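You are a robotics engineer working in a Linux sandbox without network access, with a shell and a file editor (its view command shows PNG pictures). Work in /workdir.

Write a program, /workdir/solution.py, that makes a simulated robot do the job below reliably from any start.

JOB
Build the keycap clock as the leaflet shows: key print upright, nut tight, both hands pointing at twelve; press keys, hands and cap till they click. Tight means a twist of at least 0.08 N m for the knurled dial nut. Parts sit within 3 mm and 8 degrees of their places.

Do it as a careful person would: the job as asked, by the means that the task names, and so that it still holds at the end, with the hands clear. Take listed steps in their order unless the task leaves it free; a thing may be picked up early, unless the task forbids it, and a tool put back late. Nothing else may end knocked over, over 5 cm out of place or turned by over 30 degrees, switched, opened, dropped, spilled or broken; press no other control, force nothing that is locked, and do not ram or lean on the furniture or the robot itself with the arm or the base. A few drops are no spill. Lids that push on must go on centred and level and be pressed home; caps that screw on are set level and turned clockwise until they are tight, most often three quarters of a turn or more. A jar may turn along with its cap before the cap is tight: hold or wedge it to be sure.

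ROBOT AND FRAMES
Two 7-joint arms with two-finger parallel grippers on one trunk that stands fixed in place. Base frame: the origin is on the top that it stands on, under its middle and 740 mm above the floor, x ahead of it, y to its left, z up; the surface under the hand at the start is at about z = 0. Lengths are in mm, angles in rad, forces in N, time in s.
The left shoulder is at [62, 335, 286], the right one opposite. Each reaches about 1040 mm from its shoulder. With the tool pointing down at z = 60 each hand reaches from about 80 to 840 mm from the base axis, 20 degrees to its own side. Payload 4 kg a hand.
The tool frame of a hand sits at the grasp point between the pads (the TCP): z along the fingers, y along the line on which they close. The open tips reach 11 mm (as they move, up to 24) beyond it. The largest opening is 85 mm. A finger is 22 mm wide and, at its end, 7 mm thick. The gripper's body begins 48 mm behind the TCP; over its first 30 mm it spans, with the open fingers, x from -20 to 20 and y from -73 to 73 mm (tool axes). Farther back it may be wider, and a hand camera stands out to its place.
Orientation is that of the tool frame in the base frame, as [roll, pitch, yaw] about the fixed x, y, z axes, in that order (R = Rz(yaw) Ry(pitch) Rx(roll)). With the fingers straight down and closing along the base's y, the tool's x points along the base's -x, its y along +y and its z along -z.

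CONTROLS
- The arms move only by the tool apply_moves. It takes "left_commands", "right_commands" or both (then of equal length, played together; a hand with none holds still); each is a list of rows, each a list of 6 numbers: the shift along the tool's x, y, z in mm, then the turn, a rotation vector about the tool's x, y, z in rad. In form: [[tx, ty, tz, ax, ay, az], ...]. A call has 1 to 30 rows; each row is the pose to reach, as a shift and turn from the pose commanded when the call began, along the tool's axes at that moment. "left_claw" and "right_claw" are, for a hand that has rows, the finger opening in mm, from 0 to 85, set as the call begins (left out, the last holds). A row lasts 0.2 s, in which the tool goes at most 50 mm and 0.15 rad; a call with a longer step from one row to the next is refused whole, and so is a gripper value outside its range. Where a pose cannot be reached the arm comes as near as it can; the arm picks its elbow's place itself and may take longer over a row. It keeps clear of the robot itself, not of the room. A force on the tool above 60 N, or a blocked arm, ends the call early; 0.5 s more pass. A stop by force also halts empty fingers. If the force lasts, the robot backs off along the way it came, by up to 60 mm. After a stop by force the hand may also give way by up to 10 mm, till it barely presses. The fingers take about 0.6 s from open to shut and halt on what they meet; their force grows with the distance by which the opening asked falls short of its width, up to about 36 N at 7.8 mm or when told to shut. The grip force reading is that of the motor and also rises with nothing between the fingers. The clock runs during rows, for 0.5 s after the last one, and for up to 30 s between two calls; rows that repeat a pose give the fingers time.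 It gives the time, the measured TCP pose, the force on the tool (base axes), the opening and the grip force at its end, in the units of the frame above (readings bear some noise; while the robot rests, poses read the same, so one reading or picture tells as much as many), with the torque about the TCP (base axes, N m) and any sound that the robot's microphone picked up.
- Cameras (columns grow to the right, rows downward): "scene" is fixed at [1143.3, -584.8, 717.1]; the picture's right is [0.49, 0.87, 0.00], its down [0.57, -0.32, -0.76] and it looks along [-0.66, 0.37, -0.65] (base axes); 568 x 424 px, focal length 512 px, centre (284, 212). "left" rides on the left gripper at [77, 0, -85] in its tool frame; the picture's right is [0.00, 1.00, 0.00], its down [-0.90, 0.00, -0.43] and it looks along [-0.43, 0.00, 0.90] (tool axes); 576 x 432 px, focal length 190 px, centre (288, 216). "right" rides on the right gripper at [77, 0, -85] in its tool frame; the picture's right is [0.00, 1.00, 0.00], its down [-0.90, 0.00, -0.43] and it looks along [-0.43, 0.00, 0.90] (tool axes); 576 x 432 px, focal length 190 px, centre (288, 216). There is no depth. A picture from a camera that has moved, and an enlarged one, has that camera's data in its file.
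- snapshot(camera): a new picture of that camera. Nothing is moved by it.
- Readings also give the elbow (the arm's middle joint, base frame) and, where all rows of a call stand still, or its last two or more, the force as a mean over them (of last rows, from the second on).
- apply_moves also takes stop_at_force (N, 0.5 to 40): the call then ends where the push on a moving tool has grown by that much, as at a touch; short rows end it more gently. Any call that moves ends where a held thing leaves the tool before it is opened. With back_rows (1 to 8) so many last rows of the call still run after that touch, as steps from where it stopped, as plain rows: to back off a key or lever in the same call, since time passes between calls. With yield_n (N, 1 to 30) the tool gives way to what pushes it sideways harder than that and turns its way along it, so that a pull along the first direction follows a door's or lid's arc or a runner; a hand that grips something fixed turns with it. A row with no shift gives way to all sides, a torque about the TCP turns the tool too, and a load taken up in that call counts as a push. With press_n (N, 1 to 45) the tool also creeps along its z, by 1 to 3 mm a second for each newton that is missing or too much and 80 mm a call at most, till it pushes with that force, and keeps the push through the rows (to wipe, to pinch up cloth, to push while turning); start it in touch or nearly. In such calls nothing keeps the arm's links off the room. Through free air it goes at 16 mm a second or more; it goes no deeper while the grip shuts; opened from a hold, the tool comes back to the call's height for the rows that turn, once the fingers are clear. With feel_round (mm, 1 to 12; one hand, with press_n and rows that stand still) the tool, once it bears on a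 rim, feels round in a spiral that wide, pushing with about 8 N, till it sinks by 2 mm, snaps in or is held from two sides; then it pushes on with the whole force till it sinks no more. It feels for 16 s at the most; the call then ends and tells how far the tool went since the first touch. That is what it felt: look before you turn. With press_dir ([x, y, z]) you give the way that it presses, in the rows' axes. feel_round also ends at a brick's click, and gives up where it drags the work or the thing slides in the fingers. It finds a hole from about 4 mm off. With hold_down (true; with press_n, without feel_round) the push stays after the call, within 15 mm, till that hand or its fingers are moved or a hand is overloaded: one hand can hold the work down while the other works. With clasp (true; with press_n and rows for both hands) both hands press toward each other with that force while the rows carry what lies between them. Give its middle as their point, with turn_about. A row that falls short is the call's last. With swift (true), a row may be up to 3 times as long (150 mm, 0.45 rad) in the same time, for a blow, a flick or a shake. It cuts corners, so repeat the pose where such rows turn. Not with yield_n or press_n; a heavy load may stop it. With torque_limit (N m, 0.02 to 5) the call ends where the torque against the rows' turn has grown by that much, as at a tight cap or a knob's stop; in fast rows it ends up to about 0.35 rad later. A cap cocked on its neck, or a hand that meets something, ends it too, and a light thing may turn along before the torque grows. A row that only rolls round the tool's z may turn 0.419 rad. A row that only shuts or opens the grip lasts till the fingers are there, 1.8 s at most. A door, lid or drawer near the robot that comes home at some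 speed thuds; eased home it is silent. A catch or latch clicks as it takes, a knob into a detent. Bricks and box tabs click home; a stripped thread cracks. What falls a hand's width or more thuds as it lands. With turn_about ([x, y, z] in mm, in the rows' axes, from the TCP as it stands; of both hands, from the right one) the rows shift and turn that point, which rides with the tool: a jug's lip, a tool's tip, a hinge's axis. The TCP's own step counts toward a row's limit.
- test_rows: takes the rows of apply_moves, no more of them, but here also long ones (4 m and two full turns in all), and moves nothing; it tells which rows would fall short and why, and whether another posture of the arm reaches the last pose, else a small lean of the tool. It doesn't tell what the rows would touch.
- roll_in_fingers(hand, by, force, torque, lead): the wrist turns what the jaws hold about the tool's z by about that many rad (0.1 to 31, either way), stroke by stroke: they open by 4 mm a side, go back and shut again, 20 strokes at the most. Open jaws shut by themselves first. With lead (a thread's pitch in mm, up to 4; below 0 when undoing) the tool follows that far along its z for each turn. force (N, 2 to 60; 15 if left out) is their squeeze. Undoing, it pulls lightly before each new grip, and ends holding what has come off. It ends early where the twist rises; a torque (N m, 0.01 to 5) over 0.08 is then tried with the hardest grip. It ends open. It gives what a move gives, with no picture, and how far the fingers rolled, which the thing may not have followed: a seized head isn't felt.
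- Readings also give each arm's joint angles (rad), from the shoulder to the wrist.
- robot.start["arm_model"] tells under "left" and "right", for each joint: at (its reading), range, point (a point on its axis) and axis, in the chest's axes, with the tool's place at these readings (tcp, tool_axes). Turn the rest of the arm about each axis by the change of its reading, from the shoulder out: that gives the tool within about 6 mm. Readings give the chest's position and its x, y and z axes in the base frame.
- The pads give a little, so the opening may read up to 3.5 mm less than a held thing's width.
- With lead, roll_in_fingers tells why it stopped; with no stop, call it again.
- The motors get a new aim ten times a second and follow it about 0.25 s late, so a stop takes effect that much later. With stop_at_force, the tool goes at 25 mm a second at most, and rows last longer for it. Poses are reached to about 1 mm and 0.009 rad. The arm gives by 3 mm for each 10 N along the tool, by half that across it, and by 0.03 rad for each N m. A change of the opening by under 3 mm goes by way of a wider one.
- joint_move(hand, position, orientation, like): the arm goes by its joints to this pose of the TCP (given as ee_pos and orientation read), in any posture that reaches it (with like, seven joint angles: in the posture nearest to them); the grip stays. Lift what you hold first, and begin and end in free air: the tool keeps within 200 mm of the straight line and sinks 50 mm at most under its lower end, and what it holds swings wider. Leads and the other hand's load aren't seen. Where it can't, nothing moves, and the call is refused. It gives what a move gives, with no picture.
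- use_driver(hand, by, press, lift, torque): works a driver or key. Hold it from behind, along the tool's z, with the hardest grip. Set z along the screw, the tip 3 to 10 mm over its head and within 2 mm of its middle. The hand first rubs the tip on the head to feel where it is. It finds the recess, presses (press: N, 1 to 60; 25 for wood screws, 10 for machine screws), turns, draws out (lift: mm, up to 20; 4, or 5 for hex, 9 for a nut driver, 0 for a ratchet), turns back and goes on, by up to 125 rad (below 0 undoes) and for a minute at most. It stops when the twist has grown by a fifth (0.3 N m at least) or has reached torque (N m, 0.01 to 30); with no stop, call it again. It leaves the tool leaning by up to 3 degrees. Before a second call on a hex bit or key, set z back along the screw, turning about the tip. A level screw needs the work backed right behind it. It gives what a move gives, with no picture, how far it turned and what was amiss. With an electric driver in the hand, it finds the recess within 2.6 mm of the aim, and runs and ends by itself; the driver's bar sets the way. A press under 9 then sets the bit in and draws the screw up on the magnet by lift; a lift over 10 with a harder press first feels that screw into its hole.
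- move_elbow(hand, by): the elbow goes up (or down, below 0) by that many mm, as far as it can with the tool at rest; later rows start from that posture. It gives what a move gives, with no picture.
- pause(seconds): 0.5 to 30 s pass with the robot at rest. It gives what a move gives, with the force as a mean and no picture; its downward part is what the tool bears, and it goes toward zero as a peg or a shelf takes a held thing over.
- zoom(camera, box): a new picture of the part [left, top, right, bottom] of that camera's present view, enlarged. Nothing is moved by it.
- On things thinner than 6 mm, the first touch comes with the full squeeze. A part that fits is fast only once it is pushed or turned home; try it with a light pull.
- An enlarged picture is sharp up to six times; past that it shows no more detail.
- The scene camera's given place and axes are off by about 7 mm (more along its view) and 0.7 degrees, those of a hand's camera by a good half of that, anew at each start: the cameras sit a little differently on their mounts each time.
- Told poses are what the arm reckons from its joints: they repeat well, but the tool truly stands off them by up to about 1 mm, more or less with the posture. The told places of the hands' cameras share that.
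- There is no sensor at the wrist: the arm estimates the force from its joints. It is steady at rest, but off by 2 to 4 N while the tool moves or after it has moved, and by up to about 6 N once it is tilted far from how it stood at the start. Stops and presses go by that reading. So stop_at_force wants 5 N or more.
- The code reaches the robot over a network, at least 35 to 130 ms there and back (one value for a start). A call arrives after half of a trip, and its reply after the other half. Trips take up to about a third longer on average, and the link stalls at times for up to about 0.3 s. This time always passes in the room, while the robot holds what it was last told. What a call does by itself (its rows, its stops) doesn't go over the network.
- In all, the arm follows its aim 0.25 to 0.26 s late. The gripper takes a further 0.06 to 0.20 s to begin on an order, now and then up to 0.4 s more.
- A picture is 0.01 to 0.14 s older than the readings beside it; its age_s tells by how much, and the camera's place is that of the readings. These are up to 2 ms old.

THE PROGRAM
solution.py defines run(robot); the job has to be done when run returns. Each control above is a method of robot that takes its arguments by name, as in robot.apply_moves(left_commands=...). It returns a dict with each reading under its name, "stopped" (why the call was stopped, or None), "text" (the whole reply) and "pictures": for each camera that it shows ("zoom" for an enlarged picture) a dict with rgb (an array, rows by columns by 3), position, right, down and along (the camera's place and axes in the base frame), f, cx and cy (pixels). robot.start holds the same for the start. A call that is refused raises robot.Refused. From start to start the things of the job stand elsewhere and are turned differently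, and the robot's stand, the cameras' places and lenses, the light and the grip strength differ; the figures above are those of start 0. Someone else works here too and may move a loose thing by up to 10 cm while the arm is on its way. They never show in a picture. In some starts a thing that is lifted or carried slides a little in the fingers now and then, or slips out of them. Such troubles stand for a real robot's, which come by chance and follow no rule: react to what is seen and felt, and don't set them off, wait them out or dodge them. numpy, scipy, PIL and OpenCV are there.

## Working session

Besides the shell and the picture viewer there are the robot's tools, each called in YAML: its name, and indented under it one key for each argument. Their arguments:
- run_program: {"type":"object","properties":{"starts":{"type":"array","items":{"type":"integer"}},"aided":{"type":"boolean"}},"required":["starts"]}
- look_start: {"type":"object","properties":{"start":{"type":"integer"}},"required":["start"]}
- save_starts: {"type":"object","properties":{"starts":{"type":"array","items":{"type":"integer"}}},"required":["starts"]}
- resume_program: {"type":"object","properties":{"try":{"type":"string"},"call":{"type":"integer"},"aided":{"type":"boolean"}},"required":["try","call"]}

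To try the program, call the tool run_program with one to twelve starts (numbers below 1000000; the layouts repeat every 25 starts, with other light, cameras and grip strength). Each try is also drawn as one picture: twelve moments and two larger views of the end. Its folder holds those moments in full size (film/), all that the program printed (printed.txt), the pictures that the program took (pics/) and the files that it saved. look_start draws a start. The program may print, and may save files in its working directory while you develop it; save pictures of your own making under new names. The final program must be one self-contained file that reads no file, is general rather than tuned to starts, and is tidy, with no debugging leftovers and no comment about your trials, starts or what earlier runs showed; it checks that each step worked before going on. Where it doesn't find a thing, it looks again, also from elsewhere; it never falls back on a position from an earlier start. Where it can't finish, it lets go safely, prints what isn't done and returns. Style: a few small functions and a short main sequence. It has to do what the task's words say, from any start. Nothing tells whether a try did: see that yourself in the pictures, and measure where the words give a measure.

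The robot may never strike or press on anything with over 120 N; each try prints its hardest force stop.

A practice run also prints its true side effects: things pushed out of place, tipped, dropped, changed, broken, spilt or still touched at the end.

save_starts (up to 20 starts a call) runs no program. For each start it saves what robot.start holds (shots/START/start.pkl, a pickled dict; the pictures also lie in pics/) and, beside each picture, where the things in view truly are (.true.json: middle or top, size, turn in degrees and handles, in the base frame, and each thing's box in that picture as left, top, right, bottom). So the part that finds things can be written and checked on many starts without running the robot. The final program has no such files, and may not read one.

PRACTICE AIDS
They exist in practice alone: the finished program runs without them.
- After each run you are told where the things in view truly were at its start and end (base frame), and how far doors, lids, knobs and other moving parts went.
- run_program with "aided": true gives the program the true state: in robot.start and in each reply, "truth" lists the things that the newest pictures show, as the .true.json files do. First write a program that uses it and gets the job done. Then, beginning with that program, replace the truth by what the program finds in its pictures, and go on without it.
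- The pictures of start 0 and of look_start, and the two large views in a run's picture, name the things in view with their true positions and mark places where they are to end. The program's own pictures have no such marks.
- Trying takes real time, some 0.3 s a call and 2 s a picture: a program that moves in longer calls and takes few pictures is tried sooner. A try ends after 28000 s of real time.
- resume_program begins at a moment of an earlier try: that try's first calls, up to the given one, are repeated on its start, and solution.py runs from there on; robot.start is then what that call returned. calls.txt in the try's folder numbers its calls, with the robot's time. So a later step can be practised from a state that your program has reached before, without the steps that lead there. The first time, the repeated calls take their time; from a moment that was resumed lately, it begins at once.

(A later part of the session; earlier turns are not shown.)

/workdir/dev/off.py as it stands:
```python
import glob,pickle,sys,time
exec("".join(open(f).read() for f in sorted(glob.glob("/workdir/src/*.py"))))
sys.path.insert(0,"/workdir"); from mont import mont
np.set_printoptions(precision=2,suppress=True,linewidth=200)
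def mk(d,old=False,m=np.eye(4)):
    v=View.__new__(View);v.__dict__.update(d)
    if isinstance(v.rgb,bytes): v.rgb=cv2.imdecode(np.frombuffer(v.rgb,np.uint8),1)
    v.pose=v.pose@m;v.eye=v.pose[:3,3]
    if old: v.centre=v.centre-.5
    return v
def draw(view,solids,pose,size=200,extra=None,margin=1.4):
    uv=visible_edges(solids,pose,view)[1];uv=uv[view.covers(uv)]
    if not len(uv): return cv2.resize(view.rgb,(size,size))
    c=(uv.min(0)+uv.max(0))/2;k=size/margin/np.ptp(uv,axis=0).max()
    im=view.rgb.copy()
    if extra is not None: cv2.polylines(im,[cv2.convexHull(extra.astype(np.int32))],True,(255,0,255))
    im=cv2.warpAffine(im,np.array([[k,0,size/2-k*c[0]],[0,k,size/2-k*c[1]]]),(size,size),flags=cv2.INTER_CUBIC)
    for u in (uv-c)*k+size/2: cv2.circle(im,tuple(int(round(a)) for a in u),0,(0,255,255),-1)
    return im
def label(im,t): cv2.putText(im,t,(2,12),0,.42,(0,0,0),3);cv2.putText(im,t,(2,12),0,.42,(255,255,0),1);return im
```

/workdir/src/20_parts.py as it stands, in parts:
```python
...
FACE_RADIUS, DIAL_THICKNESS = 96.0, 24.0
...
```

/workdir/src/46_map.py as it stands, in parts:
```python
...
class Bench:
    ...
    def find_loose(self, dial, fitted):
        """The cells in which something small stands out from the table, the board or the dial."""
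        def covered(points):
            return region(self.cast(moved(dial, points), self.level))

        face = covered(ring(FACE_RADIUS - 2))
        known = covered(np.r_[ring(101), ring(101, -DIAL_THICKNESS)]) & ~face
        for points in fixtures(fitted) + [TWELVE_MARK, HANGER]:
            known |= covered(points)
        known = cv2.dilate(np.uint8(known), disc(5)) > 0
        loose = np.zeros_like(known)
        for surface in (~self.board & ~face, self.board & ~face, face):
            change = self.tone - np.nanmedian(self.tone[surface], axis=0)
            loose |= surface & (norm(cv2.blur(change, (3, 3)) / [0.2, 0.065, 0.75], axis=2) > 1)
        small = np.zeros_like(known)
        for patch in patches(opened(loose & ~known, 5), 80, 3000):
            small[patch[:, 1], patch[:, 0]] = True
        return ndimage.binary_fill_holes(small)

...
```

View /workdir/tmp/a.png

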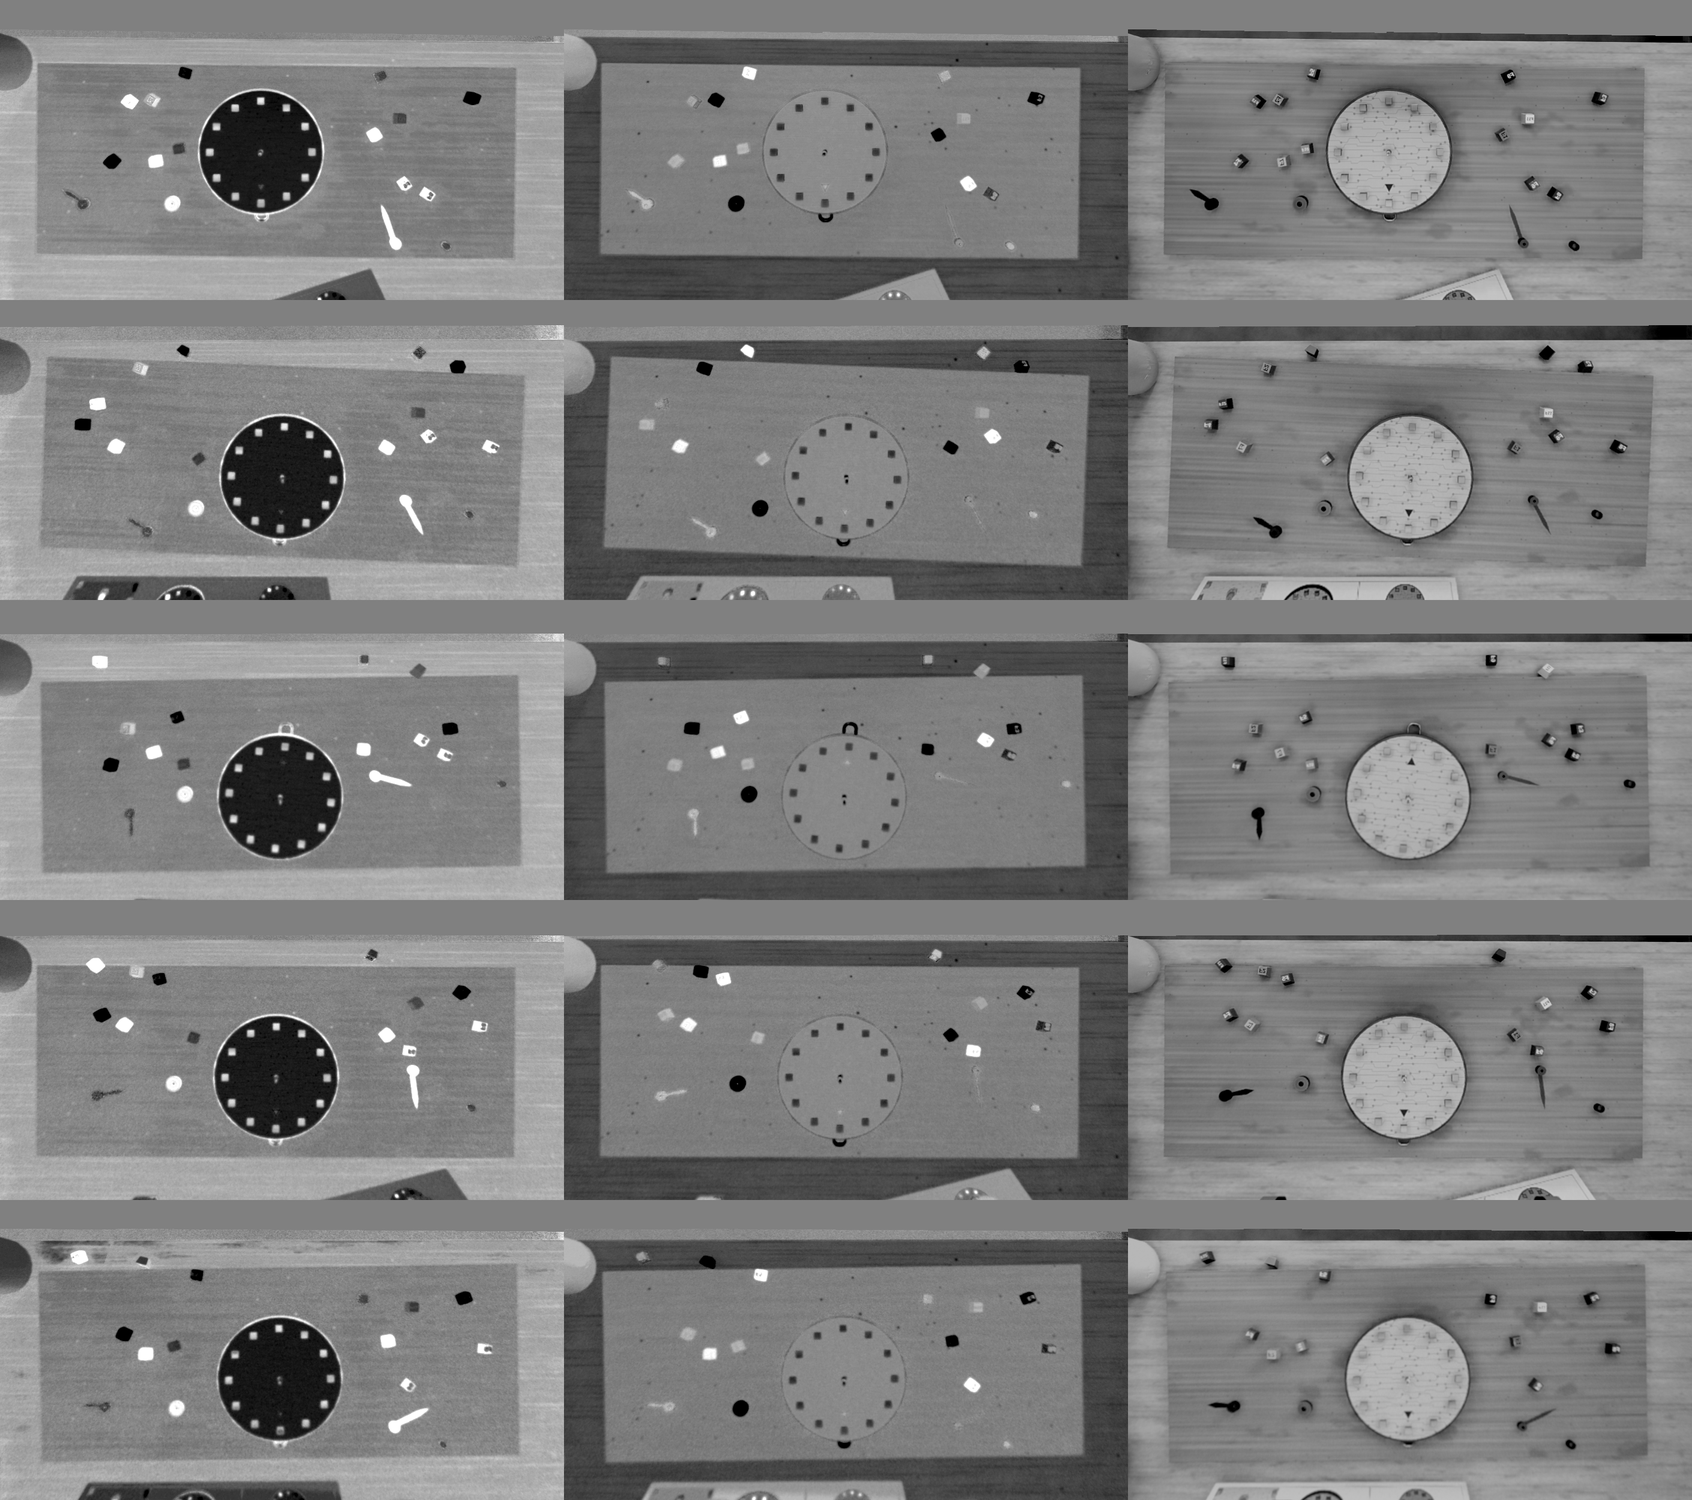

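```bash
cd /workdir && sed -i 's/cv2.blur(change, (3, 3))/cv2.GaussianBlur(change, (3, 3), 0)/' src/46_map.py && python3 dev/t3.py
```

```text
1 [ 495.81 -190.81   33.78    0.      0.     -0.01] 0.9674306393244874 18 0.9150700569152832
[-0.22 -1.93  0.31] [6.33 6.52 2.78]
2 [ 523.04 -152.43   43.      0.      0.     -0.  ] 0.9432098765432099 23 0.8602175712585449
[ 3.15 -2.41  9.57] [ 5.17  3.65 12.  ]
3 [ 529.69 -151.18   34.04    0.      0.      0.04] 0.9565217391304348 18 0.8964359760284424
[-1.06  0.05  0.1 ] [9.55 1.83 4.  ]
6 [ 526.11 -119.47   34.52   -0.     -0.     -3.04] 0.9466506036292333 24 0.8287127017974854
[-0.45  2.11  0.41] [8.63 3.32 6.  ]
8 [ 519.5  -150.49   33.79    0.      0.      0.01] 0.9543209876543209 21 0.8397276401519775
[-0.19 -0.43  0.2 ] [6.45 2.17 2.79]
11 [ 525.1  -148.26   34.5     0.      0.     -0.02] 0.9490562566268591 18 1.025055170059204
[-0.52 -0.31  0.77] [8.43 1.73 3.5 ]
4 [ 531.83 -144.09   32.15    0.      0.     -0.02] 0.9359903381642513 24 0.8507049083709717
[ 2.55  4.25 -1.41] [4.91 5.93 1.85]
1 7 [ 0.46 -0.48 -0.4   9.95 13.89] [ 0.37 -0.52 -0.52  9.33 13.15] [ 0.49 -0.45 -0.29 10.33 14.21]
2 7 [ 0.06 -0.89 -0.4  10.31 15.23] [-0.05 -0.94 -0.46  9.31 14.87] [ 0.09 -0.73 -0.07 10.88 16.4 ]
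3 7 [-0.57 -0.41 -0.81  9.95 15.52] [-0.62 -0.48 -0.88  9.4  14.76] [-0.48 -0.34 -0.59 11.01 16.49]
4 7 [-0.75  0.09 -0.55 10.04 14.32] [-0.81  0.09 -0.69  9.27 14.32] [-0.62  0.1  -0.31 10.31 15.3 ]
5 7 [-0.26  0.49 -0.4  10.04 14.32] [-0.29  0.43 -0.62  8.84 13.04] [-0.23  0.52 -0.25 10.46 14.76]
6 7 [ 0.19  0.54 -0.58 10.48 15.23] [ 0.1   0.4  -0.67  9.8  14.87] [ 0.23  0.59 -0.35 11.08 15.81]
7 7 [ 0.32  0.24 -0.08  9.78 14.87] [ 0.22  0.23 -0.15  9.21 14.21] [ 0.36  0.25  0.07 10.86 16.16]
8 7 [ 0.23 -0.17 -0.99  5.8  14.42] [ 0.21 -0.2  -1.05  4.69 10.05] [ 0.25 -0.13 -0.88  6.8  17.49]
9 7 [-0.06  0.09 -0.91  8.31 12.04] [-0.08  0.06 -1.25  7.48 10.3 ] [-0.05  0.11 -0.82  9.07 13.34]
10 7 [-0.09  0.1   0.05  7.84 11.4 ] [-0.1   0.09 -0.02  7.44 11.31] [-0.08  0.1   0.09  8.2  13.45]
11 10 [-0.08  0.08  0.33  6.48  9.67] [-0.09  0.05  0.17  6.28  9.22] [-0.05  0.12  0.45  8.8  16.64]
12 6 [ 0.78  0.02 -0.63  9.69 14.64] [ 0.75 -0.03 -0.83  9.02 13.93] [ 0.87  0.05 -0.49 10.47 15.3 ]
13 7 [ 0.15 -0.7  -0.23 13.   15.3 ] [ 0.15 -0.73 -0.47 12.57 15.26] [ 0.17 -0.67 -0.17 13.08 16.4 ]
14 7 [-0.06  0.1  -0.9   7.78 38.01] [-0.07  0.09 -0.97  7.36 34.23] [-0.06  0.11 -0.84  8.5  42.95]
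15 7 [ 0.84  0.03 -0.42  7.83 57.22] [ 0.77  0.02 -0.48  7.72 54.38] [ 0.89  0.04 -0.35  8.26 61.68]
[[ -0.07   0.13  -0.97   4.09  38.59]
 [  0.87   0.01  -0.43   3.85  48.47]
 [ -0.06   0.1   -1.11   5.22  10.82]
 [ -0.06   0.09  -0.86   5.25   9.85]
 [ -0.06   0.09  -0.89   3.46  39.85]
 [  0.91  -0.01  -0.48   3.87  50.48]
 [ -0.02   0.    -0.59   4.57  20.  ]
 [ -0.02   0.    -0.59   4.57  19.  ]
 [ -0.02   0.    -0.58   4.57  18.  ]
 [ -0.01   0.    -0.58   4.57  19.  ]
 [ -0.01   0.    -0.59   4.57  20.  ]
 [ -0.01   0.    -0.59   4.57  21.  ]
 [ -0.07   0.1   -0.81   5.07   9.43]
 [ -0.06   0.1   -0.89   3.48  37.59]
 [  0.91   0.02  -0.5    3.92  50.12]
 [  0.78   0.02  -0.44   3.73  40.26]
 [  0.81   0.02  -0.45   3.73  51.66]
 [ -0.06   0.09  -0.85   5.2    9.49]
 [ -0.05   0.09  -0.91   3.27  30.07]
 [ -0.06   0.09  -0.91   3.27  31.06]
 [ -0.06   0.09  -0.91   3.27  32.06]
 [ -0.06   0.09  -0.91   3.27  33.06]
 [ -0.06   0.09  -0.91   3.27  34.06]
 [ -0.06   0.09  -0.91   3.27  35.06]
 [  0.85   0.01  -0.47   4.14  43.42]
 [ -0.06   0.1   -0.89   3.56  43.17]
 [  0.85   0.01  -0.47   4.14  44.41]
 [  0.85   0.01  -0.48   4.14  51.48]
 [ -0.07   0.09  -0.85   5.24   8.94]
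 [ -0.06   0.08  -0.17   6.73  24.02]
 [ -0.06   0.08  -0.93   3.26  36.12]
 [  0.68   0.01  -0.46   4.36  47.01]
 [ -0.06   0.1   -0.77   4.95   8.94]
 [  0.77   0.01  -0.41   4.27  45.18]
 [  0.77   0.01  -0.41   4.27  46.17]
 [  0.7    0.02  -0.38   4.27  36.12]
 [ -0.06   0.1   -0.89   3.4   43.08]
 [ -0.06   0.1   -0.87   5.51   8.94]
 [ -0.06   0.04   0.35  25.52 112.  ]]
```

View /workdir/tmp/a.png

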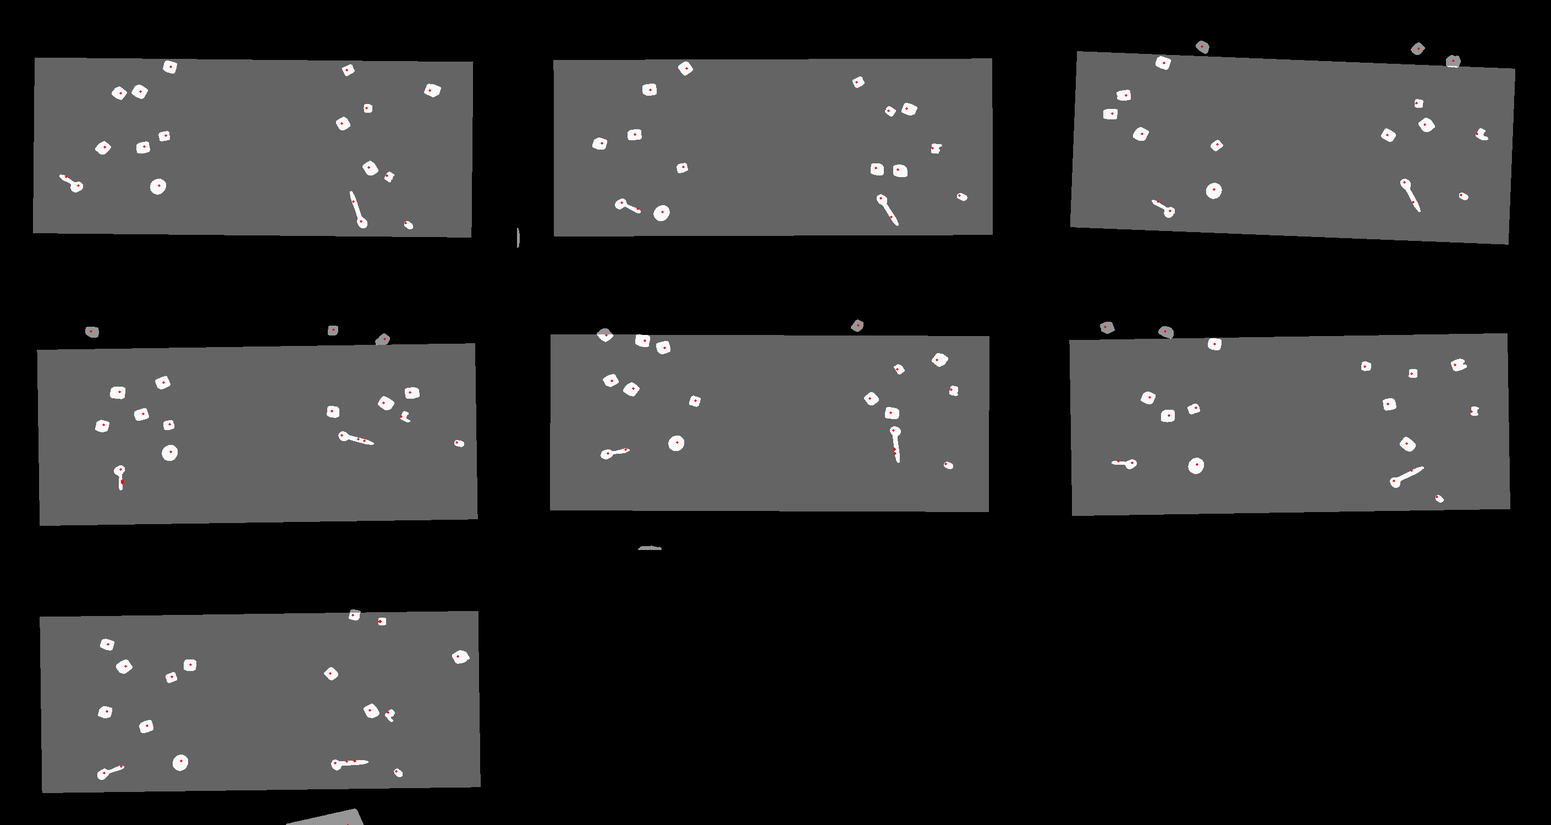

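```bash
cd /workdir
cat dev/e5.py dev/e6.py; tail -25 runs/008_start0/log.txt | cut -c1-220
```

```text
def main(robot):
    R=Arm(robot,"right");L=Arm(robot,"left")
    C=np.array([524.6,-144.7,33.2]);Y=np.radians(1.5);Z=np.array([0,0,1.])
    def pick(c,yaw,w):
        c=np.array([*c,9.2]);Rt=down(yaw)
        jump(R,c+100*Z,Rt);R.go(c+45*Z,Rt,claw=w+12);fine(R,c+25.4*Z,Rt)
        R.rows(np.zeros((3,6)),claw=0);R.show("grip")
        R.go(c+110*Z);R.show("lift")
        truth(shot(R,R.p-19*Z,6,"held"),R.p-19*Z)
    def hover(c,yaw,h):
        Rt=down(yaw);jump(R,c*[1,1,0]+120*Z,Rt);fine(R,c+(25.4+h)*Z,Rt);truth(shot(R,R.p-22*Z,6,"hover"),R.p-19*Z)
    def press(fs):
        for f in fs:
            R.rows(np.zeros((8,6)),press_n=f);R.show("press %s"%f)
            if "snap" in R.r["text"]: break
        truth(shot(R,R.p-22*Z,6,"pressed"),R.p-19*Z)
    def release(w):
        p=R.p;R.rows(np.zeros((2,6)),claw=w+12);R.show("open");R.go(R.p*[1,1,0]+120*Z);truth(shot(R,p-22*Z,6,"after"),p-19*Z)
    R.show()
    fine(R,C+26*Z,down(-1.6))
    R.r=robot.roll_in_fingers(hand="right",by=3,torque=0.16,lead=1.0);R.show("roll");truth(shot(R,R.p-22*Z,6,"rolled"),R.p-19*Z)
    release(23)
    pick([301.9,-84.2],np.radians(114.8),18)
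    hover(C,Y+np.pi/2,37);R.go(C+(25.4+21)*Z,stop_at_force=6);R.show("down");press([6,8,10,12]);release(18)
    pick([679.7,-22.2],np.radians(268.8),15)
    hover(C,Y+np.pi/2,37);R.go(C+(25.4+29)*Z,stop_at_force=6);R.show("down");press([4,6,8,10]);release(15)
    c=np.array([739.8,-76,9.2]);Rt=down(0.3)
    jump(R,c+[-30,0,100],Rt);R.go(c+45*Z,Rt,claw=25);fine(R,c+25.4*Z,Rt)
    R.rows(np.zeros((3,6)),claw=0);R.show("grip")
    R.go(c+[-30,0,100]);R.show("lift")
    hover(C,Y+np.pi/2,37);press([4,6,8,10,14]);release(13)
def main(robot):
    R=Arm(robot,"right");Z=np.array([0,0,1.]);C=np.array([524.2,-144.8,33.2])
    def tr():
        old=[t["yaw"] for t in R.r["truth"] if "dial" in t["name"]]
        p=shot(R,R.p-22*Z,6);v=[(t["centre"],t["yaw"],t["foot_top_z"]) for t in p["truth"] if "dial" in t["name"]];return v[0][1],v[1],"rel",(v[1][1]-v[0][1])%360,old
    def roll(a,step=.4,**kw):
        n=int(np.ceil(abs(a)/step));R.rows([[0,0,0,0,0,a*min(i+1,n)/n] for i in range(n+2)],**kw)
    R.go(C+27*Z,down(-1.6),claw=34)
    roll(-4.4);R.go(C+27.5*Z,down(2.8));R.show("open")
    for fs in ([3]*7,[3,3,3,8,8,16,25]):
        R.rows(np.zeros((3,6)),claw=0);R.show("grip");print(tr())
        for f in fs:
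            roll(.78,press_n=f);r=R.r
            print(f,r["t"],R.p,r["right_orientation"],r["right_ft_force"],r["right_moment"],r["right_width"],r.get("heard"),r["stopped"],tr())
        R.rows(np.zeros((3,6)),claw=34);R.show("open");print(tr())
        if fs[-1]==3: roll(-5.46);R.go(C+27*Z,down(2.8))
283 press 4 t 295.3 p [ 525.1 -144.1   79.7] o [-3.14, 0.002, 1.595] F [-1.0, -0.9, 1.0] M [0.48, -0.23, -0.07] w 14.7 g 35.4 stop None []
286 press 6 t 297.6 p [ 524.8 -144.    77.1] o [-3.138, 0.0, 1.595] F [-4.3, 0.6, 5.8] M [0.22, -0.2, -0.07] w 14.7 g 35.7 stop None ['heard: snap']
287    truth {'name': 'knurled dial nut', 'centre': [524.0, -145.0, 38.0], 'size': [23.0, 23.0, 9.0], 'yaw': -120.0, 'tilt': 0, 'foot_top_z': [34.0, 43.0]} [([524.0, -135.0, 38.0], 1.0)]
289 open t 299.3 p [ 524.8 -144.    77. ] o [-3.14, 0.002, 1.595] F [-1.9, 0.1, 0.3] M [0.2, -0.33, -0.07] w 26.9 g 0.0 stop None []
290    truth {'name': 'knurled dial nut', 'centre': [524.0, -145.0, 38.0], 'size': [23.0, 23.0, 9.0], 'yaw': -120.0, 'tilt': 0, 'foot_top_z': [34.0, 43.0]} [([524.0, -135.0, 38.0], 1.0)]
292 jump [ 0.37  1.16  0.    0.53 -0.    1.46 -0.07] [ 0.37  1.16  0.02  0.52 -0.02  1.46 -0.06] [-0.3 -0.4 -0.3] 305.0
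293   fine  [ 0.3  0.1 -0.7] [2.84 2.98 3.  ]
294   fine  [0.5 0.1 0.8] [3.43 1.07 3.  ]
294   fine  [-1.2 -0.2 -0.5] [3.43 1.07 3.  ]
295   fine  [0.4 0.1 0.3] [3.43 1.07 3.  ]
295 grip t 311.6 p [740.2 -75.9  34.9] o [-3.138, 0.0, 0.303] F [-0.4, -0.4, -0.4] M [0.26, -0.28, -0.05] w 12.9 g 35.5 stop None []
297 lift t 313.1 p [709.9 -75.9 109.6] o [-3.138, 0.0, 0.303] F [-1.4, 0.6, -0.2] M [0.16, -0.3, 0.01] w 12.9 g 35.8 stop None []
301 jump [ 0.38  0.64  0.    1.59 -0.    0.91  1.22] [ 0.37  0.64 -0.01  1.59  0.01  0.91  1.21] [-0.3  0.   0.2] 317.7
302   fine  [ 0.1 -0.8 -0.9] [-2.04  1.54  0.02]
302   fine  [0.  1.1 1.1] [-2.01  0.35  0.02]
303   fine  [ 0.3 -0.6 -0.1] [-2.01  0.35  0.02]
304   fine  [-0.6  0.2 -0.2] [-2.01  0.35  0.02]
305    truth {'name': 'hour hand', 'centre': [524.0, -126.0, 48.0], 'size': [18.0, 55.0, 8.0], 'yaw': 1.0, 'tilt': 0, 'foot_top_z': [43.0, 52.0]} [([524.0, -135.0, 38.0], 1.0)]
308 press 4 t 323.4 p [ 524.4 -144.4   88.1] o [3.142, 0.002, 1.597] F [0.0, -0.4, 3.9] M [0.13, -0.06, 0.07] w 12.9 g 36.4 stop None []
311 press 6 t 325.6 p [ 524.8 -144.2   88.1] o [3.142, 0.0, 1.597] F [-0.8, -0.8, 6.1] M [0.09, -0.14, 0.09] w 12.9 g 35.4 stop None []
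314 press 8 t 327.8 p [ 525.2 -144.1   88. ] o [3.138, 0.0, 1.597] F [-0.7, -0.7, 8.8] M [0.05, -0.21, 0.04] w 12.9 g 35.9 stop None []
317 press 10 t 330.1 p [ 525.  -144.2   86.9] o [3.14, 0.0, 1.597] F [-2.4, -0.7, 9.9] M [-0.03, -0.07, 0.02] w 12.9 g 36.1 stop None ['heard: snap']
318    truth {'name': 'hour hand', 'centre': [524.0, -126.0, 48.0], 'size': [18.0, 55.0, 8.0], 'yaw': 1.0, 'tilt': 0, 'foot_top_z': [43.0, 52.0]} [([524.0, -135.0, 38.0], 1.0)]
320 open t 332.0 p [ 524.9 -144.3   86.9] o [3.142, 0.0, 1.597] F [0.7, 0.2, 0.2] M [0.0, 0.05, 0.05] w 25.5 g 0.1 stop None []
321    truth {'name': 'hour hand', 'centre': [524.0, -126.0, 48.0], 'size': [18.0, 55.0, 8.0], 'yaw': 1.0, 'tilt': 0, 'foot_top_z': [43.0, 52.0]} [([524.0, -135.0, 38.0], 1.0)]
```

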